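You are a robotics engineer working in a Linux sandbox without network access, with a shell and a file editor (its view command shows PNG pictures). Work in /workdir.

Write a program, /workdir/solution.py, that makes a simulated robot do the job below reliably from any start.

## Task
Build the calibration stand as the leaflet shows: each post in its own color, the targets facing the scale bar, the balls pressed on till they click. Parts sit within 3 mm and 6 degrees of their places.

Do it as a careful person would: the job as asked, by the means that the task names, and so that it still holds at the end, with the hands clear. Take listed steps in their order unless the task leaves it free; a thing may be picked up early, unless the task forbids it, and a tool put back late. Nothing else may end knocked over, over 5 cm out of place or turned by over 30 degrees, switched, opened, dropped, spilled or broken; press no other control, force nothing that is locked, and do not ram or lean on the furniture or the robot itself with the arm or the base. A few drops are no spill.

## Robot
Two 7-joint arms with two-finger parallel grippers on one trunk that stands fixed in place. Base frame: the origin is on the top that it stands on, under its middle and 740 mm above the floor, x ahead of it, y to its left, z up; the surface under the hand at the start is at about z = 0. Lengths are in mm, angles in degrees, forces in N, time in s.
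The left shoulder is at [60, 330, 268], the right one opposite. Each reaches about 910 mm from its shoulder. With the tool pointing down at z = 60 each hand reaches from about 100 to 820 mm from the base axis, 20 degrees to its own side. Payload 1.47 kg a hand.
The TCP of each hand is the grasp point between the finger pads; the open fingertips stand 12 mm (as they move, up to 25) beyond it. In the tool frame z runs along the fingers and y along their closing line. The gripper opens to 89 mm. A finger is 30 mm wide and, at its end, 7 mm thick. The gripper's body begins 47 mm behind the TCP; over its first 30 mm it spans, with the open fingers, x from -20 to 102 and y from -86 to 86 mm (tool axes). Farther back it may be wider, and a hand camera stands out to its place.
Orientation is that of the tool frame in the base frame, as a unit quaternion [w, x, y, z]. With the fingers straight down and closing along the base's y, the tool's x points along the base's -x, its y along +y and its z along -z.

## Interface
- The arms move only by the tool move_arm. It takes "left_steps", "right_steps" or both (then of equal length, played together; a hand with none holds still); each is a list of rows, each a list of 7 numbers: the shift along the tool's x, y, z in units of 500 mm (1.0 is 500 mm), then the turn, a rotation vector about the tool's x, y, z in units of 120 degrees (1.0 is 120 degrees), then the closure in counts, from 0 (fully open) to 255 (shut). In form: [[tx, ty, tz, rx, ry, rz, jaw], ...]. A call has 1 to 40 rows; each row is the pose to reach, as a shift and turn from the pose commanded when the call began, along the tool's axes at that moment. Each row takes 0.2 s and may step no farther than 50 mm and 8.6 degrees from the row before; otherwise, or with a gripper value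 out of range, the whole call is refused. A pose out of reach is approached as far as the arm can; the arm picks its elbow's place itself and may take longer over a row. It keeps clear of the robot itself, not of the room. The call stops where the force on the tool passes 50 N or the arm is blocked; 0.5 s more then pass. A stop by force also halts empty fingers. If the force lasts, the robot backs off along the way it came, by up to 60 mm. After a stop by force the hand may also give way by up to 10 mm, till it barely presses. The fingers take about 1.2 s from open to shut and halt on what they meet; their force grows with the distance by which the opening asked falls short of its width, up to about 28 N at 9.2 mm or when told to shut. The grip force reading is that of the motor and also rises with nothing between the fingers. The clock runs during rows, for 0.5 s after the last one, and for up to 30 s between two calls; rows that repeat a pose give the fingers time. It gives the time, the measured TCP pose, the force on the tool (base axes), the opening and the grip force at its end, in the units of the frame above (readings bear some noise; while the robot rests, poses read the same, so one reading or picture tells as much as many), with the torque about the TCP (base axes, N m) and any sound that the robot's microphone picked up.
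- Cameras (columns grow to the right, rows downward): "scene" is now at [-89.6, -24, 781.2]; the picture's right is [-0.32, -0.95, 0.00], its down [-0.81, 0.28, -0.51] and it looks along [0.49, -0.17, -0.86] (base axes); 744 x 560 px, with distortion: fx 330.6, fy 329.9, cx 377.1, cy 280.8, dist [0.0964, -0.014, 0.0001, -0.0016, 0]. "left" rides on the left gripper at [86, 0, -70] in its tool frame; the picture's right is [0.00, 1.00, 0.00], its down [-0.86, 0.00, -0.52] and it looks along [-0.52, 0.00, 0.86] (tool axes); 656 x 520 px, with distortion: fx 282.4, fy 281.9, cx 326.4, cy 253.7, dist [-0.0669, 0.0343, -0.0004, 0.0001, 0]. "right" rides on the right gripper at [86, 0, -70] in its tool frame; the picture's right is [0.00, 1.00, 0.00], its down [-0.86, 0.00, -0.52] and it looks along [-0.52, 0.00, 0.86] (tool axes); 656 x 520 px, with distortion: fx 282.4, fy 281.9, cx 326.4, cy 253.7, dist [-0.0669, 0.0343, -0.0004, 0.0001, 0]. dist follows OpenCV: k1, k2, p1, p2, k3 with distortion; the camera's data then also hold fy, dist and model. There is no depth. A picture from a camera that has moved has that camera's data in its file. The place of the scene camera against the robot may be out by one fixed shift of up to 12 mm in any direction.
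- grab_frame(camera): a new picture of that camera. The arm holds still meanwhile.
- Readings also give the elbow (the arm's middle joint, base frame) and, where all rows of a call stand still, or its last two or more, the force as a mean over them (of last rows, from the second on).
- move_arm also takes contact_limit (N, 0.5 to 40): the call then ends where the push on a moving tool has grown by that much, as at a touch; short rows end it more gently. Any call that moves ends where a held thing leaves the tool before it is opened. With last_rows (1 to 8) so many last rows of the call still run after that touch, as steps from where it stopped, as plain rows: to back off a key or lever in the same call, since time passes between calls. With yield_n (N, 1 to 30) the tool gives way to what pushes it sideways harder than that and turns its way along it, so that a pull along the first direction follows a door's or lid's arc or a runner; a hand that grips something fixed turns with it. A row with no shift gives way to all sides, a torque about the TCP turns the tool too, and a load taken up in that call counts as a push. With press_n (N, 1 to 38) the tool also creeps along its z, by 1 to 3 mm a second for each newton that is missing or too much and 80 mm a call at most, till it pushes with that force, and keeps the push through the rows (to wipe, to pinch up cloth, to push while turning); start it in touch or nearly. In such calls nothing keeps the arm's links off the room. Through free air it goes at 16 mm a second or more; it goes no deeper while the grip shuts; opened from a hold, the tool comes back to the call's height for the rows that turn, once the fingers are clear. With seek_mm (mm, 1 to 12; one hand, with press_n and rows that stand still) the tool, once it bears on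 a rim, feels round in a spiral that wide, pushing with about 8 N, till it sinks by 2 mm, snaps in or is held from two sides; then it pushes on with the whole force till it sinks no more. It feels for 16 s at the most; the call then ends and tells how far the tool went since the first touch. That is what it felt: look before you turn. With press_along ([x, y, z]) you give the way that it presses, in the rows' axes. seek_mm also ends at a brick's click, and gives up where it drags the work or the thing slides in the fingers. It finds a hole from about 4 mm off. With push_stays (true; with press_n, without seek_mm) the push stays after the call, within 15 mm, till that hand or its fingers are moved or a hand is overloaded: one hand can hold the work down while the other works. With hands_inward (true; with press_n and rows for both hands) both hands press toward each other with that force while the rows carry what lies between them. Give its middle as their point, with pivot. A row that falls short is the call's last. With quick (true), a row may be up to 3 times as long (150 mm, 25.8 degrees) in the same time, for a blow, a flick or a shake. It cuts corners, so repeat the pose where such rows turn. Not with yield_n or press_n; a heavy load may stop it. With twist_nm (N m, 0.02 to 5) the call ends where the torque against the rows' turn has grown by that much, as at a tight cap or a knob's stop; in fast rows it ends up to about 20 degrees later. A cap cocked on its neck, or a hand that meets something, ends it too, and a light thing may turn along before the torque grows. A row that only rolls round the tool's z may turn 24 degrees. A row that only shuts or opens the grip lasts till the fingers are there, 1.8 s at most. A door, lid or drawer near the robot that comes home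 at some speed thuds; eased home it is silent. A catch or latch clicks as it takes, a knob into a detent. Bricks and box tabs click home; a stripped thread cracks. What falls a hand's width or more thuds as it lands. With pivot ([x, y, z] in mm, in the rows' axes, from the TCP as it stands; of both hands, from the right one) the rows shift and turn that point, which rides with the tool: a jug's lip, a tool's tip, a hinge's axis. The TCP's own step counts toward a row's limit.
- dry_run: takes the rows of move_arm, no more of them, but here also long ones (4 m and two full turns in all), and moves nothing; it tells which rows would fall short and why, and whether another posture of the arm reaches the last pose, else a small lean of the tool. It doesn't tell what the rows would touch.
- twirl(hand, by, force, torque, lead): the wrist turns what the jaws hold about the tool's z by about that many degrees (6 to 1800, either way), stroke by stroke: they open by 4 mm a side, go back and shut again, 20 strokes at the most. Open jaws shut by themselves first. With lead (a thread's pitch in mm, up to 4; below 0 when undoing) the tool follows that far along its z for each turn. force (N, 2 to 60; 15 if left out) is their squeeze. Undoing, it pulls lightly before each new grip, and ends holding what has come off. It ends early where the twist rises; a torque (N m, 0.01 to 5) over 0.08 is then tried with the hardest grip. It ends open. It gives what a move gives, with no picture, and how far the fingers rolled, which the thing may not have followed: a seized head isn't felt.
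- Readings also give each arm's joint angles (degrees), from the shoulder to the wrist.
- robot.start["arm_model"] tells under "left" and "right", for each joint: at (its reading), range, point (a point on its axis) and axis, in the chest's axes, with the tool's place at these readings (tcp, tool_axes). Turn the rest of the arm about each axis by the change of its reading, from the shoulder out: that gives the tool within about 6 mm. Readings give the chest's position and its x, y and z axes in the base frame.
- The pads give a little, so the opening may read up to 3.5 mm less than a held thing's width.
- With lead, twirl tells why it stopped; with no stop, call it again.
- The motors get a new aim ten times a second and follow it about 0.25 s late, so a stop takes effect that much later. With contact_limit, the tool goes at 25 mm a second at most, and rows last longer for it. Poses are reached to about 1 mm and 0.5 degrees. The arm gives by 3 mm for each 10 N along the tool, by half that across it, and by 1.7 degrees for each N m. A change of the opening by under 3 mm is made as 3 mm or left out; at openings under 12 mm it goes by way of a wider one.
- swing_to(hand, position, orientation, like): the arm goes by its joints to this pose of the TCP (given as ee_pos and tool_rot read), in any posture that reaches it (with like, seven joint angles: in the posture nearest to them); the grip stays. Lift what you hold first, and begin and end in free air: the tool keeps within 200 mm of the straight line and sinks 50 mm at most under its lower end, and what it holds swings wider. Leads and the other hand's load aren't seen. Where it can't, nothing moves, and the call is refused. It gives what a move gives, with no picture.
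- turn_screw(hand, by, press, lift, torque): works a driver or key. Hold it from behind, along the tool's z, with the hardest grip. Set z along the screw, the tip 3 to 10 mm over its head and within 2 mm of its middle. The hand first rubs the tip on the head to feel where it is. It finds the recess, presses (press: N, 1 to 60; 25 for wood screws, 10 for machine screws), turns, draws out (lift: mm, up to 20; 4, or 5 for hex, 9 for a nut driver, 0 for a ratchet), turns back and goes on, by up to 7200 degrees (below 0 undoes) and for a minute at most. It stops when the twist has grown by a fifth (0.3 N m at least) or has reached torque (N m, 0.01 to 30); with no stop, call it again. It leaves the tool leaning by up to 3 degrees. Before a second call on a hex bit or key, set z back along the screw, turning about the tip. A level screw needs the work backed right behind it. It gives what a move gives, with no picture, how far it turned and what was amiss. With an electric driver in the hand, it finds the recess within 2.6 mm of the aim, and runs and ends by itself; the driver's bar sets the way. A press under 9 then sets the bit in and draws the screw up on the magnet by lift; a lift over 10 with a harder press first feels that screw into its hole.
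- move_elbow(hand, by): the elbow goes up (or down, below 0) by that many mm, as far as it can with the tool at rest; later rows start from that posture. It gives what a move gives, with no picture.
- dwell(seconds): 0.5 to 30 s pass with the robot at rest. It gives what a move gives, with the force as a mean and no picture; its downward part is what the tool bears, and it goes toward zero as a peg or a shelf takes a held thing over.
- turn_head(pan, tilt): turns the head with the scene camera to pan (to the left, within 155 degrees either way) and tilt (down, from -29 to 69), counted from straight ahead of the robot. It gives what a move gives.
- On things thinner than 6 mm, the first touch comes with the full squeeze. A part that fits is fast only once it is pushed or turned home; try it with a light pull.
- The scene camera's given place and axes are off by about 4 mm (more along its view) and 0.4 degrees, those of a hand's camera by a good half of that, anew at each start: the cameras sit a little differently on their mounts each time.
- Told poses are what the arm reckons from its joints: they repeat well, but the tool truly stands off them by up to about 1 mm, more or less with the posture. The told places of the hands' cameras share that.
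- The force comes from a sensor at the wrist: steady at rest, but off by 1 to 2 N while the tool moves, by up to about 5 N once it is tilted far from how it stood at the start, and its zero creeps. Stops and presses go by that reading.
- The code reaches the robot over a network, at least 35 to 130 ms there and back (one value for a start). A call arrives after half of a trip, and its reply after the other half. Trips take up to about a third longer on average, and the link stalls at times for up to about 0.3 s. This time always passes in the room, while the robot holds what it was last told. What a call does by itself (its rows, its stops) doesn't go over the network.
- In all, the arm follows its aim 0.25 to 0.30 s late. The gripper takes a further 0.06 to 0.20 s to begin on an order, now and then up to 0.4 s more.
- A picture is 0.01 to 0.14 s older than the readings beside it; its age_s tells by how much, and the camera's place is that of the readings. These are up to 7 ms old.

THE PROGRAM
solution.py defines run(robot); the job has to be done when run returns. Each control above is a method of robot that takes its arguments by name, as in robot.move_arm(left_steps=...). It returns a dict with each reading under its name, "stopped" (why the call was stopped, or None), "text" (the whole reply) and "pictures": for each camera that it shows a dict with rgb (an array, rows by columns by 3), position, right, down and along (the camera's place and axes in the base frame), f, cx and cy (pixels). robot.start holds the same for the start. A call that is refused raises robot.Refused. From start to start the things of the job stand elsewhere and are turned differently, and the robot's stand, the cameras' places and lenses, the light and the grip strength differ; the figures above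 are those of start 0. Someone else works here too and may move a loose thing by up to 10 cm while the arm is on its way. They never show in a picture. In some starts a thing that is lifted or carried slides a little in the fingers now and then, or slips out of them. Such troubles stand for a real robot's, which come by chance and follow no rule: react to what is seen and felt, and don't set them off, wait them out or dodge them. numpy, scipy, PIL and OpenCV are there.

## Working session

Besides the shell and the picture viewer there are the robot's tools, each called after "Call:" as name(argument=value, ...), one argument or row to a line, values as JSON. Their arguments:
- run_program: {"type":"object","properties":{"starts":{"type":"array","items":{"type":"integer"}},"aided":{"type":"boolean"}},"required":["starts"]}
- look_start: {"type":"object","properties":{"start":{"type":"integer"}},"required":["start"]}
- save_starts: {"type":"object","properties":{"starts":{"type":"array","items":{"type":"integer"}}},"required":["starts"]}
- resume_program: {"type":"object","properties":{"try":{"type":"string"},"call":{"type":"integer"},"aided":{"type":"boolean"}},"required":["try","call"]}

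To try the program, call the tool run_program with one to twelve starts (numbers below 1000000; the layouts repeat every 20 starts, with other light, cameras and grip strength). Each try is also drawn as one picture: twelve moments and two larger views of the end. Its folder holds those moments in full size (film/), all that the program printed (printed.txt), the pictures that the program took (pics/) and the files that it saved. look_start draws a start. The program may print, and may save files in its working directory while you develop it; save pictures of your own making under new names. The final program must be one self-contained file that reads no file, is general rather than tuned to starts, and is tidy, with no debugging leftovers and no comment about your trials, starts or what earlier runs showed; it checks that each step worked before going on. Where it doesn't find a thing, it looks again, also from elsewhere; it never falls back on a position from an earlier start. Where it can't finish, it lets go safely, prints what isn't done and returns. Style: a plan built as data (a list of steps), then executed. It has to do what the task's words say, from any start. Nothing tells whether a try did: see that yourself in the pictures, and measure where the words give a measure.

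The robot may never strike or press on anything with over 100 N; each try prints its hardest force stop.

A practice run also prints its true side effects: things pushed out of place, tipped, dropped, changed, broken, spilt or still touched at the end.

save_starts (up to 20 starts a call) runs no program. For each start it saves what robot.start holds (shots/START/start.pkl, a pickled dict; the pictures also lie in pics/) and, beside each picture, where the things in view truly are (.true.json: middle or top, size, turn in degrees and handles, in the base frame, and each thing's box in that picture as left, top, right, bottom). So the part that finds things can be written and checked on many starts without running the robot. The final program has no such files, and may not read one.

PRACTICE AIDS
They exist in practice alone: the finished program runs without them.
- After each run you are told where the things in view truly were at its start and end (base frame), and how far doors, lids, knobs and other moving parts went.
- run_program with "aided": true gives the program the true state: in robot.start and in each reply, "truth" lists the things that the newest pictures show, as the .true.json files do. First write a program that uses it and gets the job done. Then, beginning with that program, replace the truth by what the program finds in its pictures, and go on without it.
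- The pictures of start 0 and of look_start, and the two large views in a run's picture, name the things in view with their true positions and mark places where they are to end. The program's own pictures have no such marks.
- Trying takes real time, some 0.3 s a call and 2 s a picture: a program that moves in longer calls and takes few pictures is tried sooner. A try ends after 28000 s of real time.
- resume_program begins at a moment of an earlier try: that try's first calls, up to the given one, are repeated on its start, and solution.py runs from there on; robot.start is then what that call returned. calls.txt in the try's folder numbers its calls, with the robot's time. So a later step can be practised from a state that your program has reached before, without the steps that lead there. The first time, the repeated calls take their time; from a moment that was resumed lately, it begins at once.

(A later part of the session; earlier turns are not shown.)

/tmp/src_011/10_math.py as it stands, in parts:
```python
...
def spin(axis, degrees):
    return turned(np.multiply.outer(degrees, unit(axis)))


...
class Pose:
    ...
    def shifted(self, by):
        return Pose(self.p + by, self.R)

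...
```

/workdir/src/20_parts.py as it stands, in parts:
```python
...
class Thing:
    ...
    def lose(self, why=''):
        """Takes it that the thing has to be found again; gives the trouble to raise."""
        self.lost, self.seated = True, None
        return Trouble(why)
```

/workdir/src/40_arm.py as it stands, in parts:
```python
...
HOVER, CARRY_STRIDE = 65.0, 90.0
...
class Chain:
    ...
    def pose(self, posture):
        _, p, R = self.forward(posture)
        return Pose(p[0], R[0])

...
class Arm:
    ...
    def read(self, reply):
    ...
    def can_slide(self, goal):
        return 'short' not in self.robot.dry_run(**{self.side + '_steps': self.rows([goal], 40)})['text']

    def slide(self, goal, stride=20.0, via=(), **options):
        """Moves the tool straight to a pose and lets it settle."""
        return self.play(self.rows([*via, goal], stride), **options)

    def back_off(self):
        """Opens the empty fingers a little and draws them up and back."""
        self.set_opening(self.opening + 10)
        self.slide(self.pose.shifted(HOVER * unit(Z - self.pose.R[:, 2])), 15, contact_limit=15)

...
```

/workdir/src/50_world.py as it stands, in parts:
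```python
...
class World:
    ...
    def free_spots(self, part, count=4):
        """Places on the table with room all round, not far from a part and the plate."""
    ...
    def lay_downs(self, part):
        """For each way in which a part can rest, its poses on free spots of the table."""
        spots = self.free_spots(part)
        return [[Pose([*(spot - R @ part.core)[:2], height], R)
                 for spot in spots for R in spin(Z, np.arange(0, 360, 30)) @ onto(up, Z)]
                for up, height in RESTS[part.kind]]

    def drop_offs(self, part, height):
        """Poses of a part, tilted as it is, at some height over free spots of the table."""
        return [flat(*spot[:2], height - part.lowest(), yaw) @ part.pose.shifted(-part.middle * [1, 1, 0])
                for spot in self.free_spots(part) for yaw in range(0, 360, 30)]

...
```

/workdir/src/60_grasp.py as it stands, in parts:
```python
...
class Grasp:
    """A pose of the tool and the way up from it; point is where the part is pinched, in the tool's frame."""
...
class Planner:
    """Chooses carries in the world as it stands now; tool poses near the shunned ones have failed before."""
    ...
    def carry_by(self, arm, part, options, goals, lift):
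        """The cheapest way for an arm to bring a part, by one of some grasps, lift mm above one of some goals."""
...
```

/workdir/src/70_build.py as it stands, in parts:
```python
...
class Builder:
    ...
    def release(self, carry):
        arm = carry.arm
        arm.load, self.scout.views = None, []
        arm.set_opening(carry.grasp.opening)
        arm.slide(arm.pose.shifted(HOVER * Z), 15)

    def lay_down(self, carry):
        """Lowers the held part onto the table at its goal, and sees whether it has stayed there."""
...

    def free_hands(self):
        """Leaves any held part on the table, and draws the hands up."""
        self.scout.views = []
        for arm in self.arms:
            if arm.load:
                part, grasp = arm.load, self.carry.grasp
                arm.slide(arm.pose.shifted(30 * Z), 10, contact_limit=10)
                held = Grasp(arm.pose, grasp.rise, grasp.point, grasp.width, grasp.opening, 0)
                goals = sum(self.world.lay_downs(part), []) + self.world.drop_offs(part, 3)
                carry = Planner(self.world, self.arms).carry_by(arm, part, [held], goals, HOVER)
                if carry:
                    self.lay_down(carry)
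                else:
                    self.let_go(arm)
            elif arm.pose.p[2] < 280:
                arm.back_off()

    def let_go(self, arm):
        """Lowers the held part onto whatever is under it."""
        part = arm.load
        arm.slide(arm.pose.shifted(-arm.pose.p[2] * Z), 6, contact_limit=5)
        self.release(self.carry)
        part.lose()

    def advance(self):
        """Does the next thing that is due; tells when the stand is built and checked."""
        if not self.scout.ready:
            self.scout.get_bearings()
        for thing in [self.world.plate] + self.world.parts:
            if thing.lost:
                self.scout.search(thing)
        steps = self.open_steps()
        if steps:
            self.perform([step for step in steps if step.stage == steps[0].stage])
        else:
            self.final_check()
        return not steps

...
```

```bash
cd /workdir && cat src/50_world.py src/60_grasp.py
```

```text
# ---------------------------------------------------------------- what stands where

FLOOR = box((-2000, 2000), (-2000, 2000), (-100, 0), 'wood')
UNSEEN = box((230, 800), (-900, 900), (0, 275), 'wood')
# How far a thing may be off (shifts, then turns) when it rests on something level, and when it may lie anyhow.
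LEVEL, ANYHOW = (6, 6, 0.3, 0.2, 0.2, 8), (6, 6, 6, 10, 10, 10)
GOOD_SHARE, IMPOSSIBLE = 0.75, 0.3


class World:
    """The things on the table, as last seen."""

    def __init__(self):
        self.leaflet, self.plate, self.rack, self.strip, *others = self.fixtures = [
            Thing(name, name, shape) for name, shape in (
                ('leaflet', leaflet_shape()), ('plate', plate_shape()), ('rack', rack_shape()),
                ('peg strip', strip_shape()), ('case', case_shape()), ('lens', lens_shape()))]
        self.parts = [Thing('scale bar', 'bar', bar_shape())] + [Thing('ball', 'ball', ball_shape()) for _ in SOCKETS]
        self.parts += [Thing(f'{colour} post', 'post', post_shape(colour)) for colour in SOCKETS]
        self.parts += [Thing('target', 'target', target_shape()) for _ in SLOTS]
        self.things = self.fixtures + self.parts
        self.table, self.unseen = box((-50, 750), (-900, 900), (-40, 0), 'wood'), [UNSEEN]
        self.random = np.random.default_rng(0)

    def solids(self, skip=None):
        return [s for t in self.things if t is not skip and not t.lost for s in t.solids()]

    def room(self, skip=None):
        """All that an arm has to keep clear of: lost things where they were last, and a wall behind the table."""
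        wall = box(self.table.pose.p[0] + self.table.half[0] + np.array([35, 200]), (-2000, 2000), (0, 2000), 'wood')
        return [FLOOR, wall] + self.unseen + [s for t in self.things if t.pose and t is not skip for s in t.solids()]

    def floor_under(self, point):
        """The height of the table, or of the board that lies on it there."""
        for board, top in ((self.plate, SEAT_HEIGHT), (self.rack, RACK_TOP), (self.strip, RACK_TOP)):
            if not board.lost and (np.abs(board.pose.local(point))[:2] < board.shape[0].half[:2]).all():
                return top
        return 0.0

    def settled(self, thing, pose):
        """The nearest pose in which a thing lies still on what is under it."""
        middle, poses = pose(thing.core), []
        for up, height in RESTS.get(thing.kind, [(Z, 0)]):
            if thing.kind in ROUND:
                up = spin(Z, heading(pose.R[2])) @ up
            rest = pose.swung(onto(pose.R @ up, Z), middle)
            poses.append(rest.shifted((height + self.floor_under(middle) * (thing.kind in RESTS) - rest.p[2]) * Z))
        return min(poses, key=lambda rest: norm(pose.step_to(rest) / [1, 1, 1, 4, 4, 4]))

    def slots_for(self, thing):
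        """The holders and seats in which a thing may stand."""
        poses = [] if self.plate.lost else [self.plate.pose @ step.seat for step in PLAN if step.part == thing.name]
        holders = [] if self.rack.lost else {'post': POST_HOLDERS, 'target': TARGET_HOLDERS}.get(thing.kind, [])
        return poses + [self.rack.pose @ flat(0, 0, 0, yaw) @ flat(x, y, RACK_TOP) for x, y in holders for yaw in (0, 180)]

    def face_rack(self):
        """The rack looks alike from both ends; the posts in it tell which end is which."""
        posts = [part.pose.p for part in self.parts if part.kind == 'post' and not part.lost]
        if posts and not self.rack.lost and np.median(self.rack.pose.local(posts)[:, 0]) < 0:
            self.rack.pose = self.rack.pose @ flat(0, 0, 0, 180)

    def free_spots(self, part, count=4):
        """Places on the table with room all round, not far from a part and the plate."""
        grid = np.stack(np.meshgrid(np.arange(200, 560, 20), np.arange(-600, 601, 20), [10]), -1).reshape(-1, 3)
        space = np.minimum(distance_to(self.solids(part) + HEAD_POLE, grid), distance_to(ARM_BASES, grid) - 45)
        cost = norm(grid - part.middle) + norm(grid - self.plate.middle) - 12 * np.minimum(space, 140)
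        spots = []
        for spot in grid[np.argsort(cost)]:
            if len(spots) < count and self.table.distance(spot - 40 * Z) < 1 and all(norm(spot - s) > 120 for s in spots):
                spots.append(spot)
        return spots

    def lay_downs(self, part):
        """For each way in which a part can rest, its poses on free spots of the table."""
        spots = self.free_spots(part)
        return [[Pose([*(spot - R @ part.core)[:2], height], R)
                 for spot in spots for R in spin(Z, np.arange(0, 360, 30)) @ onto(up, Z)]
                for up, height in RESTS[part.kind]]

    def drop_offs(self, part, height):
        """Poses of a part, tilted as it is, at some height over free spots of the table."""
        return [flat(*spot[:2], height - part.lowest(), yaw) @ part.pose.shifted(-part.middle * [1, 1, 0])
                for spot in self.free_spots(part) for yaw in range(0, 360, 30)]

    def move_plate(self, pose):
        change = pose @ self.plate.pose.inverse()
        for thing in [self.plate] + [p for p in self.parts if p.seated]:
            thing.pose = change @ thing.pose

    def window(self, around=None, radius=0.0):
        """Limits in x and y: round a point, or of the whole table."""
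        if around is None:
            return self.table.pose.p[:2, None] + np.outer(self.table.half[:2], (-1, 1))
        return around[:2, None] + np.array([-radius, radius])

    def leads(self, thing, views, around=None, radius=0.0):
        """Poses in which some views hint at a lost thing, the likeliest first."""
        hunt = Hunt(self, thing, [Evidence(view, self.solids(), self.table) for view in views])
        poses = [pose for pose in hunt.guesses(self.window(around, radius), 12) if hunt.merit(pose) > 15]
        note('leads', thing, [view.number for view in views], *[(pose(thing.core).round(), round(hunt.merit(pose))) for pose in poses[:6]])
        return poses

    def find(self, things, views, around=None, radius=0.0):
        """Seeks things in some views, on the whole table or round a point; tells whether all were found."""
        for thing in things:
            thing.lost = True
        evidence = [Evidence(view, self.solids(), self.table) for view in views]
        for thing in things:
            match = Hunt(self, thing, evidence).best_match(self.window(around, radius))
            if match:
                thing.pose, thing.lost = match.pose, False
                note('found', thing, match)
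                for item in evidence:
                    item.add(thing.solids())
        return not any(thing.lost for thing in things)


class Hunt:
    """The search for the pose of a thing that accounts best for what is odd in some views."""

    def __init__(self, world, thing, evidence):
        self.world, self.thing, self.evidence = world, thing, evidence
        self.others, self.slots, self.loose = world.solids(thing), world.slots_for(thing), thing.kind in RESTS
        self.boards = [FLOOR] + [t.solids()[0] for t in world.fixtures if not t.lost]

    def gain(self, pose):
        return sum(item.gain(self.thing.solids(pose)) for item in self.evidence)

    def plausibility(self, pose):
        """High in a holder; lower lying still, then leaning, and lowest sunk into something or high in the air."""
        if any(norm(slot.p - pose.p) < 3 and angle(slot.R[:, 2], pose.R[:, 2]) < 1 for slot in self.slots):
            return 1.2
        if not self.loose:
            return 1.0
        sunk = -gap_to(self.boards, *self.thing.spheres(pose))
        if sunk > 6 or self.thing.lowest(pose) > 50 and all(norm(slot.p - pose.p) > 25 for slot in self.slots):
            return IMPOSSIBLE
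        if sunk > 3:
            return 0.5
        if norm(pose.step_to(self.world.settled(self.thing, pose))) < 2:
            return 1.0
        return 0.88 if gap_to(self.others, *self.thing.spheres(pose)) < 4 else 0.7

    def merit(self, pose):
        return self.gain(pose)[0] * self.plausibility(pose)

    def worth(self, match):
        return (self.gain(match.pose)[0] + 2 * match.support) * self.plausibility(match.pose)

    def refine(self, poses, spread, count=1):
        """The best of the fits from the likeliest few of some poses."""
        matches = []
        for pose in sorted(poses, key=self.merit, reverse=True)[:count]:
            views = best_views([item.view for item in self.evidence], pose(self.thing.landmarks))
            matches.append(fit(self.thing, views, self.others, spread, pose=pose) if views else Match(pose))
        return max(matches, key=self.worth)

    def guesses(self, window, count):
        known = [pose for pose in self.slots + [self.thing.pose] if pose]
        poses = [pose for pose in known if (np.clip(pose.p[:2], *window.T) == pose.p[:2]).all()]
        for lean in (0, 0.6) if self.loose else (0,):
            poses += rough_poses(self.thing, self.evidence, window, self.world.random, count, lean)
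        return sorted(poses, key=self.merit, reverse=True)[:count]

    def examine(self, guess):
        """The best fit near a guess, whether the thing stands in a holder, lies still, or leans."""
        thing = self.thing
        if not self.loose:
            return self.refine(thing.lookalikes(guess), LEVEL, 2)
        guess = max(guess, self.refine([guess], ANYHOW).pose, key=self.merit)
        free = self.refine(thing.lookalikes(guess), ANYHOW, 2)
        near = [slot for slot in self.slots if norm(slot(thing.core) - free.pose(thing.core)) < 25]
        resting = [self.world.settled(thing, pose) for pose in thing.lookalikes(free.pose)]
        best = max(free, self.refine(near + resting, LEVEL, 3), key=self.worth)
        for _ in range(10):
            if best.share > GOOD_SHARE or best.seen < 20:
                break
            jogs = self.world.random.normal(size=(12, 6)) * ANYHOW
            trial = max((best.pose @ Pose(thing.core).nudged(jog) @ Pose(-thing.core) for jog in jogs), key=self.merit)
            best = max(best, self.refine(thing.lookalikes(trial), ANYHOW), key=self.worth)
        return best

    def best_match(self, window):
        matches = []
        for _ in range(2):
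            for guess in self.guesses(window, 4):
                if self.merit(guess) <= 0:
                    break
                match = self.examine(guess)
                balance, total = self.gain(match.pose)
                note('  candidate', self.thing, match, round(balance), round(balance / (total + 1), 2), self.plausibility(match.pose))
                if (match.share > 0.45 and match.seen > 20 and balance > 30 and match.share + balance / total > 0.85
                        and self.plausibility(match.pose) > IMPOSSIBLE):
                    matches.append(match)
                    if match.share > GOOD_SHARE and self.plausibility(match.pose) > 0.8:
                        return max(matches, key=self.worth)
        return max(matches, key=self.worth, default=None)


# ---------------------------------------------------------------- choosing how to carry a part

PITCHES = (0, -12, 12, -24, 24, -35, 35, -45, 45, -56, 56)
EASY_CARRY, STEEPEST, SHOVE = 5.0, 60.0, 50.0


def holds(part):
    """Where a part can be held: the point, the closing axis (None if round), the width, the bite and a cost."""
    if part.kind == 'bar':
        return [((x, 0, 6), axis, width, 12, abs(x) / 25) for x in (0, -20, 20, -40, 40, -60, 60, -76, 76)
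                for axis, width in ((Y, 24), (Z, 12))]
    if part.kind == 'target':
        across = [((0, 0, z), Y, 49.2, 14, abs(z - 52) / 3) for z in (52, 62, 40, 28)] + [((0, 0, 4), Y, 29.6, 8, 10)]
        faces = [((0, y, z), X, 6, 12, 6) for y, z in ((-16, 58), (16, 58), (-16, 30), (16, 30), (0, 8))]
        return across + [((0, 0, 52), X, 6, 14, 3), ((0, 0, 33.9), Z, 67.8, 12, 8)] + faces
    if part.kind == 'post':
        neck = 2 * part.core[2]
        ends = [((0, 0, z), None, 14, 10, 7) for z in (2, neck - 2)]
        return [((0, 0, z), None, 14, 18, (neck - 18 - z) / 25) for z in np.arange(neck - 18, 10, -20)] + ends
    return [((0, 0, 0), None, 38, 13, 0)]


def closing_lines(part, axis):
    """Directions along which the fingers can close on a part, each with a cost."""
    if axis is not None:
        line = part.pose.R @ axis
        return [(line, 0), (-line, 0)] if abs(line[2]) < 0.75 else []
    axis, compass = part.pose.R[:, 2], np.arange(0, 360, 15)
    if abs(axis[2]) > 0.95:
        return [(line, 0) for line in unit(np.cross(axis, spin(Z, compass) @ X))]
    level = unit(np.cross(axis, Z))
    if part.kind == 'post':
        return [(spin(axis, roll) @ level * side, abs(roll) / 5) for roll in (0, -20, 20, -40, 40) for side in (-1, 1)]
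    return [(line, 8 * abs(line @ axis) ** 0.5) for line in spin(Z, compass) @ level]


def lean_cost(degrees):
    return abs(degrees) / 20 + (degrees / 40) ** 2


def blindness(part, R):
    """The cost of tool axes from which the hand's camera would miss a target's face or a ball's collar."""
    if part.kind == 'ball':
        return 8 * (angle(R @ (X - Z), part.pose.R[:, 2]) < 28)
    return 2 * (part.kind == 'target' and R[:, 0] @ part.pose.R[:, 0] > 0)


@dataclass(eq=False)
class Grasp:
    """A pose of the tool and the way up from it; point is where the part is pinched, in the tool's frame."""
    tool: Pose
    rise: np.ndarray
    point: np.ndarray
    width: float
    opening: float
    cost: float

    def fits(self, solids):
        """Whether the hand has room round a part, on its way in and when shut."""
        wide, shut = hand_beads(self.opening), hand_beads(self.width + 3)
        way = self.tool(wide[:, :3]) + np.array([0, 0.15, 0.3])[:, None, None] * self.rise
        return min(gap_to(solids, way, wide[:, 3]).min(), gap_to(solids, self.tool(shut[:, :3]), shut[:, 3])) > 0.5


def grasps(part, world):
    """Tool poses that close on a part from above, with the fingertips just clear of what it lies on."""
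    for point, axis, width, bite, cost in holds(part):
        at, tip = part.pose(point), fingertip(width)
        floor = world.floor_under(at)
        for (line, toll), pitch in itertools.product(closing_lines(part, axis), PITCHES):
            down = unit(line[2] * line - Z)
            R = np.c_[np.cross(line, down), line, down] @ spin(Y, -pitch)
            corner = np.array([15.5 * np.clip(pitch / 12, -1, 1), 0, tip])
            inward = np.array([0, 0, tip - bite]) - corner
            deepest = min((at[2] - floor - 1.7 - abs(line[2]) * (width / 2 + 11)) / (R @ inward)[2], 1)
            if deepest * (R @ inward)[2] < 1:
                continue
            deep, shallow = corner + deepest * inward, corner + 0.25 * inward
            manners = [(Z, 8, deep, 0), (Z, 4, deep, 1)]
            manners += [(-R[:, 2], 5, deep, 1)] * bool(angle(R[:, 2], -Z) > 18)
            manners += [(Z, 4, corner + 0.5 * inward, 3)] * bool(deepest > 0.6)
            manners += [(-R[:, 2], 6, shallow * [-1, 1, 1], 6)] * bool(abs(pitch) > 30 and at[2] - floor > 30)
            for way, play, contact, price in manners:
                yield Grasp(Pose(at - R @ contact, R), HOVER * way, contact, width, width + 2 * play,
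                            cost + toll + price + lean_cost(pitch) + blindness(part, R))


def crowding(tool, rise, beads, room):
    """The cost of how near the hand comes to things on its way down to a pose."""
    centres = tool(beads[:, :3]) + np.array([0, 0.2, 0.45, 0.7, 1])[:, None, None] * rise
    near = [s for s in room if s.half.min() > 0.5 and s.distance(tool.p) < 260]
    gaps = np.array([(s.distance(centres) - beads[:, 3]).min() for s in near])
    if gaps.min() < 0.8 or gap_to(HEAD_POLE, centres, beads[:, 3]).min() < 10:
        return np.inf
    return (np.maximum(0, 7 - gaps) ** 2).sum() / 12


@dataclass
class Carry:
    arm: Arm
    part: Thing
    grasp: Grasp
    goal: Pose
    cost: float


class Planner:
    """Chooses carries in the world as it stands now; tool poses near the shunned ones have failed before."""

    def __init__(self, world, arms, shunned=()):
        self.world, self.arms, self.shunned = world, arms, shunned
        self.crowded, self.strained = {}, {}

    def cost_at(self, arm, part, tool, opening, rise):
        """The cost of coming down to a pose; with no arm, only that of the crowding there."""
        key = (part, opening, *np.round(rise), *np.round(tool.p), *np.round(tool.R.ravel(), 2))
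        if key not in self.crowded:
            self.crowded[key] = crowding(tool, rise, hand_beads(opening), self.world.room(part))
        if arm and self.crowded[key] < np.inf and (arm, key) not in self.strained:
            self.strained[arm, key] = arm.reach([tool.shifted(rise), tool], hand_beads(opening),
                                                self.world.room(part))[1]
        return self.crowded[key] + self.strained.get((arm, key), 0)

    def options(self, part):
        return [grasp for grasp in grasps(part, self.world)
                if all(norm(tool.step_to(grasp.tool)) > 12 for tool in self.shunned)]

    def carry_by(self, arm, part, options, goals, lift):
        """The cheapest way for an arm to bring a part, by one of some grasps, lift mm above one of some goals."""
        pairs, axes, solids = [], np.array([goal.R for goal in goals]), part.solids()
        for grasp in options:
            grip = part.pose.inverse() @ grasp.tool
            leans = angle(axes @ grip.R[:, 2], -Z)
            pairs += [(grasp.cost + lean_cost(leans[i]), grasp, grip, goals[i]) for i in np.flatnonzero(leans < STEEPEST)]
        best, taking, effort = None, {}, len(self.strained)
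        for cost, grasp, grip, goal in sorted(pairs, key=lambda pair: pair[0]):
            bound = best.cost if best else np.inf
            if cost > 0.75 * bound - 0.3 or len(self.strained) - effort > (200 if best else 900):
                break
            if grasp not in taking:
                taking[grasp] = 0 if arm.load else (self.cost_at(arm, part, grasp.tool, grasp.opening, grasp.rise)
                                                    if grasp.fits(solids) else np.inf)
            cost += taking[grasp]
            if cost < bound:
                cost += self.cost_at(arm, part, goal @ grip, grasp.opening, lift * Z)
            if cost < bound:
                best = Carry(arm, part, grasp, goal, cost)
        return best

    def carry(self, parts, goals, lift):
        """A good carry of one of some parts to one of some goals, by either arm, or None."""
        best = None
        for part in parts:
            options = self.options(part)
            for arm in nearest_first(self.arms, (2 * part.middle + goals[0].p) / 3):
                carry = self.carry_by(arm, part, options, goals, lift)
                if carry and (not best or carry.cost < best.cost):
                    best = carry
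                if best and best.cost < EASY_CARRY:
                    return best
        return best

    def regrasp(self, step, part):
        """A carry that lays a part down so that it can be taken on to its seat."""
        for goals in self.world.lay_downs(part):
            for _ in range(4):
                carry = goals and self.carry([part], goals, HOVER)
                if not carry:
                    break
                was, part.pose = part.pose, carry.goal
                onward = self.carry([part], step.goals(self.world.plate), step.lift)
                part.pose = was
                if onward:
                    return carry
                goals = [goal for goal in goals if norm(goal.step_to(carry.goal)[3:]) > 35]
        return None

    def removal(self, part):
        """A carry that takes a part, as it lies, to a free spot; the fingers may keep it a little off the table."""
        carries = (self.carry([part], self.world.drop_offs(part, height), HOVER) for height in (0, 6, 14))
        return next(filter(None, carries), None)

    def clearing(self, part):
        """A carry that moves a loose neighbour out of a part's way."""
        neighbours = [other for other in self.world.parts if other is not part and not other.seated]
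        gaps = {other: distance_to(other.solids(), part.middle + 40 * Z) for other in neighbours}
        carries = (self.removal(other) for other in sorted(neighbours, key=gaps.get) if gaps[other] < 110)
        return next(filter(None, carries), None)

    def shove(self, part):
        """An arm, and the poses between which its shut fingertips push a part toward more room; or None."""
        hand, solids, others = hand_beads(0), part.solids(), self.world.solids(part) + HEAD_POLE + ARM_BASES
        centres, radii = part.spheres()
        options = []
        for yaw, aside in itertools.product(range(0, 360, 20), (0, -15, 15)):
            frame = flat(*part.middle[:2], 0, yaw) @ flat(0, aside)
            way, local = frame.R[:, 0], frame.local(centres)
            gaps = gap_to(others, centres + Z + np.multiply.outer((0, 8, 20, 35, SHOVE), way)[:, None], radii)
            inside = np.abs(local[:, 1]) < 7 + radii
            if gaps.min() < min(gaps[0], 0) - 1 or not inside.any():
                continue
            x, _, z = (local - np.outer(radii, X))[inside][(local[:, 0] - radii - local[:, 2] / 4)[inside].argmin()]
            room = min(distance_to(others, part.middle + SHOVE * way), 60)
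            for turn, pitch, drop in itertools.product((90, -90, 0, 180), (0, -15, 15, -30, 30), (8, 4, 1.5)):
                R = pointing(turn, pitch)
                tips = hand[hand[:, 2] > fingertip(0) - 12, :3] @ R.T
                tool = frame @ Pose((x - 4 - tips[:, 0].max(), -tips[:, 1].mean(), z - drop - tips[:, 2].min()), R)
                options.append((lean_cost(pitch) + (abs(aside) - drop) / 4 - room / 5, tool, way))
        for _, tool, way in sorted(options, key=lambda option: option[0]):
            path = [tool.shifted(share * SHOVE * way) for share in (0, 0.25, 0.5, 0.75, 1)]
            if (all(norm(other.step_to(tool)) > 12 for other in self.shunned)
                    and crowding(tool, HOVER * Z, hand, solids + [FLOOR]) < np.inf
                    and all(self.cost_at(None, part, pose, 0, HOVER * Z) < np.inf for pose in path)):
                for arm in nearest_first(self.arms, part.middle):
                    if arm.reach([tool.shifted(HOVER * Z), tool, path[-1]], hand)[0] is not None:
                        return arm, tool, path[-1]
        return None
```

```bash
cd /workdir && cat src/65_look.py src/20_parts.py src/25_plan.py
```

```text
# ---------------------------------------------------------------- looking about

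# Places of the right hand (x, y, z, yaw) from which its half of the table is seen; the left hand mirrors them.
SURVEY = [(330, -430, 400, -70), (330, -130, 400, 0), (430, -150, 420, 180), (430, -480, 420, 180)]
LOW_ZONE = box((-2000, 2000), (-2000, 2000), (0, 60), 'wood')


class Scout:
    """Takes the hands' cameras round the table and keeps the world up to date."""

    def __init__(self, world, arms):
        self.world, self.arms = world, arms
        self.views, self.ready = [], False

    def look_from(self, arm, posture):
        arm.travel(posture)
        arm.set_opening(MAX_OPENING)
        self.views.append(arm.picture())
        return self.views[-1]

    def survey(self, turn=0):
        """Pictures of the whole table."""
        views = []
        for arm, (x, y, z, yaw) in itertools.product(self.arms, SURVEY):
            side = -np.sign(arm.chain.shoulder[1])
            posture = arm.reach([Pose((x, side * y, z), pointing(side * yaw + turn))], hand_beads(MAX_OPENING))[0]
            if posture is not None:
                views.append(self.look_from(arm, posture))
        return views

    def look_at(self, point, distance, arms, earlier=()):
        """A picture of a point from a side that differs from those of earlier views, or None."""
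        beads, room, solids = hand_beads(MAX_OPENING), self.world.room() + [LOW_ZONE], self.world.solids() + HEAD_POLE
        solids = [s for s in solids if s.distance(point) > 25]
        for farther, arm in itertools.product((1, 1.35), arms):
            options = []
            for yaw, pitch in itertools.product(range(0, 360, 30), (15, 0, 28, -12)):
                R = pointing(yaw, pitch)
                way = R @ spin(Y, -22) @ Z
                eye = point - farther * distance * way
                pose = Pose(eye - R @ arm.mount.p, R)
                novelty = min([angle(way, point - view.pose.p) for view in earlier] + [45])
                if (novelty < 15 or gap_to(room, pose(beads[:, :3]), beads[:, 3]) < 25
                        or cast(solids, eye, way[None])[1][0] < farther * distance - 10):
                    continue
                posture, cost = arm.reach([pose], beads)
                if posture is not None:
                    options.append((cost + abs(pitch - 15) / 12 - novelty / 6 + self.world.random.random(), posture))
            if options:
                return self.look_from(arm, min(options, key=lambda option: option[0])[1])
        return None

    def look_round(self, point, distances, arms=None):
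        views = []
        for distance in distances:
            views += filter(None, [self.look_at(point, distance, arms or nearest_first(self.arms, point), views)])
        return views

    def calibrate(self, arm):
        """Works out how the hand's camera really sits, from views of the plate."""
        plate = self.world.plate
        views = self.look_round(plate.middle, (300, 220, 220, 260), [arm])
        views += best_views([view for view in self.views if view.arm is arm and view not in views], plate.middle, 2)
        match = fit(plate, views, self.world.solids(plate), (5, 5, 0.01, 0.01, 0.01, 3), (8, 5, 3, 2, 1, 1),
                    calibrate=True)
        note('calibrate', arm.side, len(views), match, arm.camera_error)
        if match.share < 0.5:
            arm.camera_error = np.zeros(6)
            raise Trouble('the plate is not where it seemed to be')
        plate.pose = match.pose

    def get_bearings(self):
        """Finds the table and the fixtures, calibrates both cameras, and finds the parts."""
        world = self.world
        for arm in self.arms:
            arm.slide(arm.pose.shifted(max(0, 340 - arm.pose.p[2]) * Z), 40, contact_limit=15)
        self.views = []
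        for turn in (0, 40, -40):
            self.survey(turn)
            world.table = find_table(self.views)
            world.find(world.fixtures, self.views)
            if not (world.plate.lost or world.leaflet.lost or world.rack.lost):
                break
        if world.plate.lost:
            raise Trouble('the plate is nowhere to be seen')
        if not (world.leaflet.lost or world.rack.lost):
            world.unseen = [box((-60, 60), (-90, 90), (0, 150), 'wood').moved(world.rack.pose)]
        for arm in self.arms[::-1]:
            self.calibrate(arm)
        for thing in world.fixtures:
            views = [] if thing.lost or thing is world.plate else best_views(self.views, thing.middle)
            if views:
                thing.pose = fit(thing, views, world.solids(thing), LEVEL).pose
        world.find(world.parts, self.views)
        world.face_rack()
        for part in world.parts:
            if not part.lost:
                self.inspect(part)
        world.face_rack()
        world.unseen, self.ready = [], True

    def inspect(self, thing):
        """Has a close look at a thing from two sides; tells whether it is really there."""
        point = thing.middle
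        close = [view for view in best_views(self.views, point, 4) if norm(view.pose.p - point) < 300]
        for _ in range(2):
            if max([angle(a.pose.p - point, b.pose.p - point) for a in close for b in close] + [0]) < 35:
                close += filter(None, [self.look_at(point, 200, nearest_first(self.arms, point), close)])
        views = close if len(close) > 1 else best_views(self.views, point)
        return self.world.find([thing], views, point, max(40, 0.7 * thing.shape[0].half.max()))

    def leads(self, thing):
        """Hints at a lost thing: first from round where it was last seen, then from all over the table."""
        world = self.world
        last = thing.pose or (thing.kind in ('post', 'target') and world.rack.pose)
        if last:
            point = np.r_[last(thing.core)[:2], 20]
            yield world.leads(thing, self.look_round(point, (300, 300)), point, 260)
        for turn in (0, 40, -40):
            views = self.survey(turn)
            yield world.leads(thing, self.views[-2 * len(views):])

    def search(self, thing):
        """Finds a thing again, by a close look at each of the likeliest places."""
        last = thing.pose
        for poses in self.leads(thing):
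            tried = []
            for pose in poses:
                if len(tried) < 2 and all(norm(pose(thing.core) - point) > 40 for point in tried):
                    thing.pose = pose
                    tried.append(thing.middle)
                    if self.inspect(thing):
                        return
            thing.pose = last
        raise Trouble(f'the {thing.name} is nowhere to be seen')


# ---------------------------------------------------------------- the kit

# Colours as they appear once a picture is balanced on the table's wood, with their factors in shade and in light.
PAINTS = {
    'wood': ((200, 165, 105), 0.4, 1.2), 'black': ((36, 38, 39), 0.5, 1.35), 'slate': ((66, 68, 68), 0.55, 1.25),
    'holder': ((60, 61, 59), 0.5, 2.0), 'frame': ((110, 110, 106), 0.35, 1.7), 'gray': ((90, 88, 82), 0.4, 1.6),
    'steel': ((110, 105, 95), 0.2, 2.3), 'alu': ((200, 202, 198), 0.5, 1.3), 'white': ((198, 194, 182), 0.5, 1.3),
    'paper': ((170, 163, 150), 0.55, 1.45), 'ink': ((36, 33, 29), 0.3, 1.8), 'print': ((185, 177, 160), 0.15, 1.3),
    'red': ((100, 16, 15), 0.4, 2.2), 'yellow': ((140, 100, 15), 0.45, 1.7), 'blue': ((20, 48, 80), 0.45, 2.3),
    'orange': ((200, 100, 45), 0.45, 1.3), 'finger': ((40, 37, 32), 0.3, 2.0), 'stripe': ((50, 49, 47), 0.3, 1.6),
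}
# Gloss and blur can make a strong colour this much paler.
FADING = {'red': 0.25, 'blue': 0.2, 'yellow': 0.65}
# Upright faces in these paints take on some of the table's colour; bare metal may mirror it outright.
TINTED, TINT = ('gray', 'paper', 'ink', 'white', 'alu', 'stripe'), np.float32([0, 0.3, 0.12])
MIRRORING = ('alu',)
PLATE_TOP, SEAT_HEIGHT, RACK_TOP = 16.0, 18.0, 9.0
POST_LENGTHS = {'red': 80.0, 'yellow': 140.0, 'blue': 110.0}
TIP_LENGTH = 10.0
SOCKETS = {'red': (35, 85), 'yellow': (40, 0), 'blue': (35, -85)}
SLOTS = {'left': (-8, 48), 'right': (-8, -48)}
PIN_X, PIN_Y = -48, 70
SOCKET_TOP, SLOT_TOP, PIN_TOP = 40.0, 32.0, 36.0
POST_HOLDERS = [(35, 60), (35, 0), (35, -60)]
TARGET_HOLDERS = [(-35, 40), (-35, -40)]
BALL_RADIUS, BALL_HEIGHT = 19.0, 29.0


def plate_shape():
    shape = [box((-69.7, 69.7), (-114.7, 114.7), (4, PLATE_TOP), 'black')]
    shape += [box((x - 7.4, x + 7.4), (y - 19.4, y + 19.4), (PLATE_TOP, SLOT_TOP), 'frame') for x, y in SLOTS.values()]
    shape += [rod(x, y, (PLATE_TOP, SOCKET_TOP), 13.3, colour) for colour, (x, y) in SOCKETS.items()]
    shape += [box((x - 4, x + 4), (y - 16, y + 16), (SLOT_TOP, SLOT_TOP + 0.1), 'ink', False) for x, y in SLOTS.values()]
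    shape += [rod(x, y, (SOCKET_TOP, SOCKET_TOP + 0.1), 8, 'ink', False) for x, y in SOCKETS.values()]
    return shape + [rod(PIN_X, y, (PLATE_TOP, PIN_TOP), 4, 'steel', False) for y in (-PIN_Y, PIN_Y)]


def rack_shape():
    shape = [box((-59.6, 59.6), (-89.6, 89.6), (1.8, RACK_TOP), 'slate')]
    shape += [box((x - 8, x + 8), (y - 20, y + 20), (RACK_TOP, 20), 'holder', False) for x, y in TARGET_HOLDERS]
    return shape + [rod(x, y, (RACK_TOP, 22), 12, 'holder', False) for x, y in POST_HOLDERS]


def strip_shape():
    shape = [box((-24.6, 24.6), (-94.6, 94.6), (1.8, RACK_TOP), 'slate')]
    return shape + [rod(0, y, (RACK_TOP, 18), 4, 'holder', False) for y in (-65, 0, 65)]


def leaflet_shape():
    """The sheet leans back from its lower edge, which is the origin, onto a prop."""
    sheet = box((0, 2), (-209, 209), (0, 298), 'print').moved(Pose((0, 0, 3), spin(Y, 28.5)))
    prop = box((-2, 0), (-200, 200), (0, 260), 'print', False).moved(Pose((193, 0, 0), spin(Y, -11)))
    return [sheet, prop, box((8, 193), (-209, 209), (0, 3), 'print', False)]


def case_shape():
    return [box((-75, 75), (-100, 100), (0, 66), 'orange')]


def lens_shape():
    return [rod(0, 0, (0, 79), 33, 'ink')]


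def bar_shape():
    shape = [box((-85, 85), (-12, 12), (0, 12), 'alu')]
    shape += [box((x - 5, x + 5), (-9, 9), (12, 12.1), 'stripe') for x in range(-50, 51, 20)]
    return shape + [rod(x, 0, (-0.1, 12.1), 4.5, 'ink', False) for x in (-PIN_Y, PIN_Y)]


def target_shape():
    """The checkered face looks along -x; the origin is the end of the tab."""
    shape = [box((-2.9, 2.9), (-24.6, 24.6), (18.2, 67.8), 'gray'), box((-2.9, 2.9), (-14.8, 14.8), (0, 18.2), 'gray')]
    for i, j in itertools.product((0, 1), (0, 1)):
        shape.append(box((-3.1, -2.9), (23 * i - 23, 23 * i), (20 + 23 * j, 43 + 23 * j), 'ink' if i == j else 'paper'))
    return shape


def post_shape(colour):
    neck = POST_LENGTHS[colour] - TIP_LENGTH
    return [rod(0, 0, (0, neck), 6.85, colour), rod(0, 0, (neck, neck + TIP_LENGTH), 4, 'steel', False)]


def ball_shape():
    """The origin is the sphere's centre; the collar opens along -z."""
    return [sphere((0, 0, 0), BALL_RADIUS, 'white'), rod(0, 0, (0.3 - BALL_HEIGHT, -16.5), 8.7, 'ink')]


# How each kind of part can rest: what is up in its own frame, and the height of its origin above the floor.
TIPPED = spin(Y, 68) @ Z
RESTS = {'bar': [(Z, 0), (-Z, 12), (Y, 12), (-Y, 12), (X, 85), (-X, 85)],
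         'target': [(-X, 3), (X, 3), (Z, 0), (Y, 24.6), (-Y, 24.6), (-Z, 67.8)],
         'post': [(X, 7), (Z, 0)], 'ball': [(Z, BALL_HEIGHT), (TIPPED, BALL_RADIUS)]}
ROUND = ('post', 'ball')
# Moves about its middle after which a part looks much the same.
LOOKALIKES = {'bar': [Pose(shift * X, spin(X, roll)) for roll in (0, 90, 180, 270) for shift in (0, -20, 20)],
              'post': [Pose(), Pose(R=spin(X, 180))],
              'target': [Pose(R=spin(X, roll) @ spin(Z, yaw)) for roll in (0, 90, 180, 270) for yaw in (0, 180)],
              'ball': [Pose()] + [Pose(R=onto(Z, way)) for way in directions(60)]}


class Trouble(Exception):
    """A step did not work out this time."""


@dataclass(eq=False)
class Thing:
    name: str
    kind: str
    shape: list
    pose: Pose = None
    seated: object = None
    lost: bool = True
    probes: tuple = None

    def solids(self, pose=None):
        return [s.moved(pose or self.pose) for s in self.shape]

    @property
    def core(self):
        """The middle of its main solid, in its own frame."""
        return self.shape[0].pose.p

    @property
    def middle(self):
        return self.pose(self.core)

    @property
    def landmarks(self):
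        """Its middle, and a point toward either end, in its own frame."""
        half = self.shape[0].half
        return self.core + np.outer((0, -0.75, 0.75), half * EYE[half.argmax()])

    def beads(self):
        """Spheres (x, y, z, radius) that cover it, in its own frame."""
        beads = []
        for solid in self.shape:
            h = solid.half
            if solid.kind == 'ball':
                beads.append(np.r_[solid.pose.p, h[0]][None])
            elif h.min() > 1:
                radius = h.min() if solid.kind == 'rod' else 1.0
                axes = [np.linspace(radius - a, a - radius, 1 + int(np.ceil((a - radius) / 6))) for a in h]
                centres = solid.pose(np.array(list(itertools.product(*axes))))
                beads.append(np.c_[centres, np.full(len(centres), radius)])
        return np.vstack(beads)

    def spheres(self, pose=None):
        """The centres and radii of its beads where it is, or in some other pose."""
        return (pose or self.pose)(self.beads[:, :3]), self.beads[:, 3]

    def lowest(self, pose=None):
        centres, radii = self.spheres(pose)
        return (centres[:, 2] - radii).min()

    def lookalikes(self, pose):
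        changes = LOOKALIKES.get(self.kind, [Pose(), flat(0, 0, 0, 180)])
        return [pose @ Pose(self.core) @ change @ Pose(-self.core) for change in changes]

    def lose(self, why=''):
        """Takes it that the thing has to be found again; gives the trouble to raise."""
        self.lost, self.seated = True, None
        return Trouble(why)


# ---------------------------------------------------------------- the plan

@dataclass(eq=False)
class Step:
    """Put a part on its seat, given in the plate's frame, in one of some turns; it is guided over the last depth mm.

    Stages are taken in the leaflet's order; within a stage the order is free.
    """
    stage: int
    title: str
    part: str
    seat: Pose
    depth: float
    turns: tuple = (0,)
    onto: str = None

    @property
    def lift(self):
        """How high above its seat the part arrives."""
        return self.depth + 50

    def goals(self, plate):
        return [plate.pose @ self.seat @ flat(0, 0, 0, turn) for turn in self.turns]

    def offset(self, part, pose, plate):
        """How far a pose of the part is off the seat: the shift of its middle, and its turn."""
        goal = min(self.goals(plate), key=lambda goal: norm(goal.step_to(pose)[3:]))
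        turn = angle(pose.R[:, 2], Z) if part.kind in ROUND else norm(goal.step_to(pose)[3:])
        return pose(part.core) - goal(part.core), turn


ANY_TURN = tuple(range(0, 360, 15))
PLAN = [Step(1, 'scale bar on its pins', 'scale bar', flat(PIN_X, 0, SEAT_HEIGHT, 90), PIN_TOP - SEAT_HEIGHT, (0, 180))]
PLAN += [Step(2, f'target in the {side} slot, facing the bar', 'target', flat(*SLOTS[side], SEAT_HEIGHT),
              SLOT_TOP - SEAT_HEIGHT) for side in ('right', 'left')]
PLAN += [Step(3, f'{colour} post in its socket', f'{colour} post', flat(*SOCKETS[colour], SEAT_HEIGHT),
              SOCKET_TOP - SEAT_HEIGHT, ANY_TURN) for colour in ('yellow', 'blue', 'red')]
PLAN += [Step(4, f'ball pressed on the {colour} post', 'ball',
              flat(*SOCKETS[colour], SEAT_HEIGHT + POST_LENGTHS[colour] - TIP_LENGTH + BALL_HEIGHT),
              TIP_LENGTH, ANY_TURN, onto=f'{colour} post') for colour in ('red', 'blue', 'yellow')]
```

```bash
cd /workdir && python3 - <<'EOF'
import re
p='src/50_world.py'; s=open(p).read()
s=s.replace('''    def free_spots(self, part, count=4):''','''    def free_spots(self, part, count):''')
s=s.replace('''    def lay_downs(self, part):
        """For each way in which a part can rest, its poses on free spots of the table."""
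        spots = self.free_spots(part)''','''    def lay_downs(self, part, count=4):
        """For each way in which a part can rest, its poses on some free spots of the table."""
        spots = self.free_spots(part, count)''')
s=s.replace('''    def drop_offs(self, part, height):
        """Poses of a part, tilted as it is, at some height over free spots of the table."""''','''    def drop_offs(self, part, height, count=4):
        """Poses of a part, tilted as it is, at some height over some free spots of the table."""''')
s=s.replace('''for spot in self.free_spots(part) for yaw''','''for spot in self.free_spots(part, count) for yaw''')
open(p,'w').write(s)
p='src/70_build.py'; s=open(p).read()
old=s[s.index("    def free_hands(self):"):s.index("    def advance(self):")]
new='''    def free_hands(self):
        """Leaves any held part on the table, and draws the hands up."""
        self.scout.views = []
        for arm in self.arms:
            if arm.load:
                self.put_aside(arm)
            elif arm.pose.p[2] < 280:
                arm.back_off()

    def put_aside(self, arm):
        """Lays the held part on a free spot that the arm can reach, near if possible."""
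        part, grasp = arm.load, self.carry.grasp
        arm.slide(arm.pose.shifted(30 * Z), 10, contact_limit=10)
        held = Grasp(arm.pose, grasp.rise, grasp.point, grasp.width, grasp.opening, 0)
        for count in (4, 12):
            goals = sum(self.world.lay_downs(part, count), []) + self.world.drop_offs(part, 3, count)
            carry = Planner(self.world, self.arms).carry_by(arm, part, [held], goals, HOVER)
            if carry:
                return self.lay_down(carry)
        return self.let_go(arm)

    def let_go(self, arm):
        """Lowers the held part onto whatever is under it, or aslant where the arm can't go straight down."""
        part, down = arm.load, -arm.pose.p[2] * Z
        ways = [down] + [down + length * way for length in (60, 150) for way in spin(Z, range(0, 360, 45)) @ X]
        way = next((way for way in ways if arm.can_slide(arm.pose.shifted(way))), down)
        arm.slide(arm.pose.shifted(way), 6, contact_limit=5)
        self.release(self.carry)
        part.lose()

'''
s=s.replace(old,new)
open(p,'w').write(s)
EOF
./build.sh dev/spy.py; cat dev/sum.py; cat dev/lg.sh; cat dev/spy.py; ls runs | tail -5
```

```text
2152 solution.py
import sys,glob,re
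exec(open('/workdir/dev/lib.py').read())
# usage: sum.py NNN  -> initial finds against truth, troubles, odd insertions
for d in sorted(glob.glob(f'/workdir/runs/{sys.argv[1]}_*')):
    st=int(d.split('start')[1]); L=open(d+'/log.txt').read().split('\n'); out=[]
    n=int([re.search(r'\[(\d+)\] picture',l) for l in L[[i for i,l in enumerate(L) if l.startswith(('carry','detour','END'))][0]:] if 'picture' in l][0].group(1)) if any(l.startswith('carry') for l in L) else None
    if n:
        w=run_view(d.split('/')[-1],n).w; T=[true_pose(t) for t in truth(st) if true_pose(t)]
        for th in w.things:
            c=[p for nm,p in T if nm==th.name]
            if th.lost: out.append(th.name+' LOST')
            elif c and th.kind in RESTS:
                p=min(c,key=lambda p:norm(p.p-th.pose.p)); e=norm(p.p-th.pose.p); a=angle(p.R[:,2],th.pose.R[:,2])
                if 2.5<e<40 or (a>3 and e<40): out.append(f'{th.name} {e:.1f}/{a:.0f}')
    ins=[float(re.findall(r'-?[\d.]+',l.split(']')[0])[2]) for l in L if l.startswith('insert')]
    low=[l.split('#')[0][6:]+re.search(r'#\d+',l).group(0)+' '+re.search(r'share (\S+)',l).group(1) for l in L if l.startswith('sight') and float(re.search(r'share (\S+)',l).group(1))<.6]
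    print(st,'init',out,'ins',np.round(ins,1).tolist(),'low',low,'thud',sum('thud' in l for l in L),'refused',sum('REFUSED' in l for l in L),[l for l in L if l.startswith('END')][0][4:])
#!/bin/bash
# lg.sh run pattern before after
grep -v "^truth0\|^\[{\|^{" /workdir/runs/$1/log.txt | grep -v dwell | grep -B${3:-10} -A${4:-3} -- "$2" | cut -c1-${5:-210}


import pickle,time,builtins,traceback,re
np.set_printoptions(precision=2,suppress=True,linewidth=200)
def show(a):
    if isinstance(a,Pose): return f'{a.p.round(1)} z{a.R[:,2]} yaw{heading(a.R[:,0]):.1f}'
    if isinstance(a,Match): return f'{show(a.pose)} seen {a.seen} share {a.share:.2f}'
    if isinstance(a,Thing): return f'{a.name}'
    if isinstance(a,View): return f'#{a.number}'
    return str(a)
def note(*a):
    with open('log.txt','a') as f:
        extra=''
        if a[0]=='sight': extra=f'  moved {(a[3].pose(a[1].core)-a[1].middle).round(1)} {turn_of(a[3].pose.R@a[1].pose.R.T).round(1)}'
        builtins.print(*[show(x) for x in a],extra,file=f)
def pose_t(p): return None if p is None else (p.p,p.R)
_picture=Arm.picture
def picture(self):
    v=_picture(self); v.number=self.robot.n
    d={k:x for k,x in v.__dict__.items() if k not in('fingers','tones')}; d['arm']=self.side; d['told']=pose_t(v.told); d['tool']=pose_t(v.tool); d['mount']=1
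    d['jpg']=cv2.imencode('.png',np.clip(d.pop('rgb')*.8+.5,0,255).astype(np.uint8))[1]; d['gain']=1/.8
    d['robot_range']=cv2.imencode('.png',np.clip(np.nan_to_num(v.robot_range/4,posinf=255),0,255).astype(np.uint8))[1]; d['error']=self.camera_error.copy()
    d['world']=[(pose_t(t.pose),t.lost,t.seated and PLAN.index(t.seated)) for t in self.world.things]; d['load']=self.load and self.world.things.index(self.load); d['truth']=self.robot.truth
    d['table']=(self.world.table.pose.p,self.world.table.half); d['postures']=(self.posture,self.other.posture)
    note(f' [{v.number}] picture',self.side)
    if self.load and self.robot.truth:
        T=self.robot.truth; T=T['things'] if isinstance(T,dict) else T
        t=min(T,key=lambda t:norm(np.array(t['centre'])-self.load.middle)+1000*(self.load.name.split()[-1] not in t['name']))
        note('   held truly',t['name'],self.pose.local(t['centre']),'tilt',t.get('tilt'),'yaw',t['yaw'])
    pickle.dump(d,open(f'view{v.number:03d}.pkl','wb')); return v
Arm.picture=picture
_find=World.find; FINDS=[]
def find(self,things,views,around=None,radius=0.0):
    rec=dict(things=[self.things.index(t) for t in things],views=[v.number for v in views],around=around,radius=radius,errors={v.arm.side:v.arm.camera_error.copy() for v in views},
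             world=[(pose_t(t.pose),t.lost,t.seated and PLAN.index(t.seated)) for t in self.things],table=(self.table.pose.p,self.table.half))
    note(f'find {len(FINDS)}',things[0].name,rec['views'],around,radius); r=_find(self,things,views,around,radius)
    rec['result']=[None if t.lost else pose_t(t.pose) for t in things]; FINDS.append(rec); pickle.dump(FINDS,open('finds.pkl','wb')); return r
World.find=find
class Spy:
    def __init__(s,r): s.r=r; s.start=r.start; s.Refused=r.Refused; s.last=r.start; s.n=0; s.truth=r.start.get('truth'); s.seen={}
    def __getattr__(s,n):
        def f(**k):
            s.n+=1
            try: o=getattr(s.r,n)(**k)
            except s.r.Refused as e: note('REFUSED',n,e); raise
            h=k.get('hand') or ('left' if 'left_steps' in k else 'right' if 'right_steps' in k else None)
            opts={a:b for a,b in k.items() if a in('contact_limit','press_n','seek_mm','yield_n')}
            if h and 'time' in o and n!='dry_run':
                rest=[l for l in o['text'].split('\n') if not re.match(r'(time|left|right|chest|head|stopped)',l)]
                note(f' [{s.n}] t{o["time"]:.0f}',n[:5],h[0],opts or '',o[h+'_ee_pos'],'F',o[h+'_force'],'op',o[h+'_opening'],
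                     ('off%.0f'%np.abs(np.array(o[h+'_joint angles'])-k['like']).max()) if 'like' in k else '',*(['STOP:',re.sub(r'stopped in|\(.*hand\)|; the commanded.*','',o['stopped'])[:150]] if o['stopped'] else []),' | '.join(rest)[:300])
            elif 'heard' in o.get('text',''): note(f' [{s.n}]',n,[l for l in o['text'].split('\n') if 'heard' in l])
            if n=='dry_run' and 'short' in o['text']: note(' dry',o['text'][:300])
            if o.get('truth'): s.truth=o['truth']
            if 'time' in o: s.last=o
            return o
        return f
_run=run
def run(robot):
    t=time.time(); spy=Spy(robot)
    try: _run(spy)
    except Exception: note(traceback.format_exc()); print(traceback.format_exc()[-600:])
    note('END real',round(time.time()-t),'cpu',round(time.process_time()),'sim',spy.last['time'],'calls',spy.n)
012_start43
012_start44
012_start45
013_start17
014_start17
```

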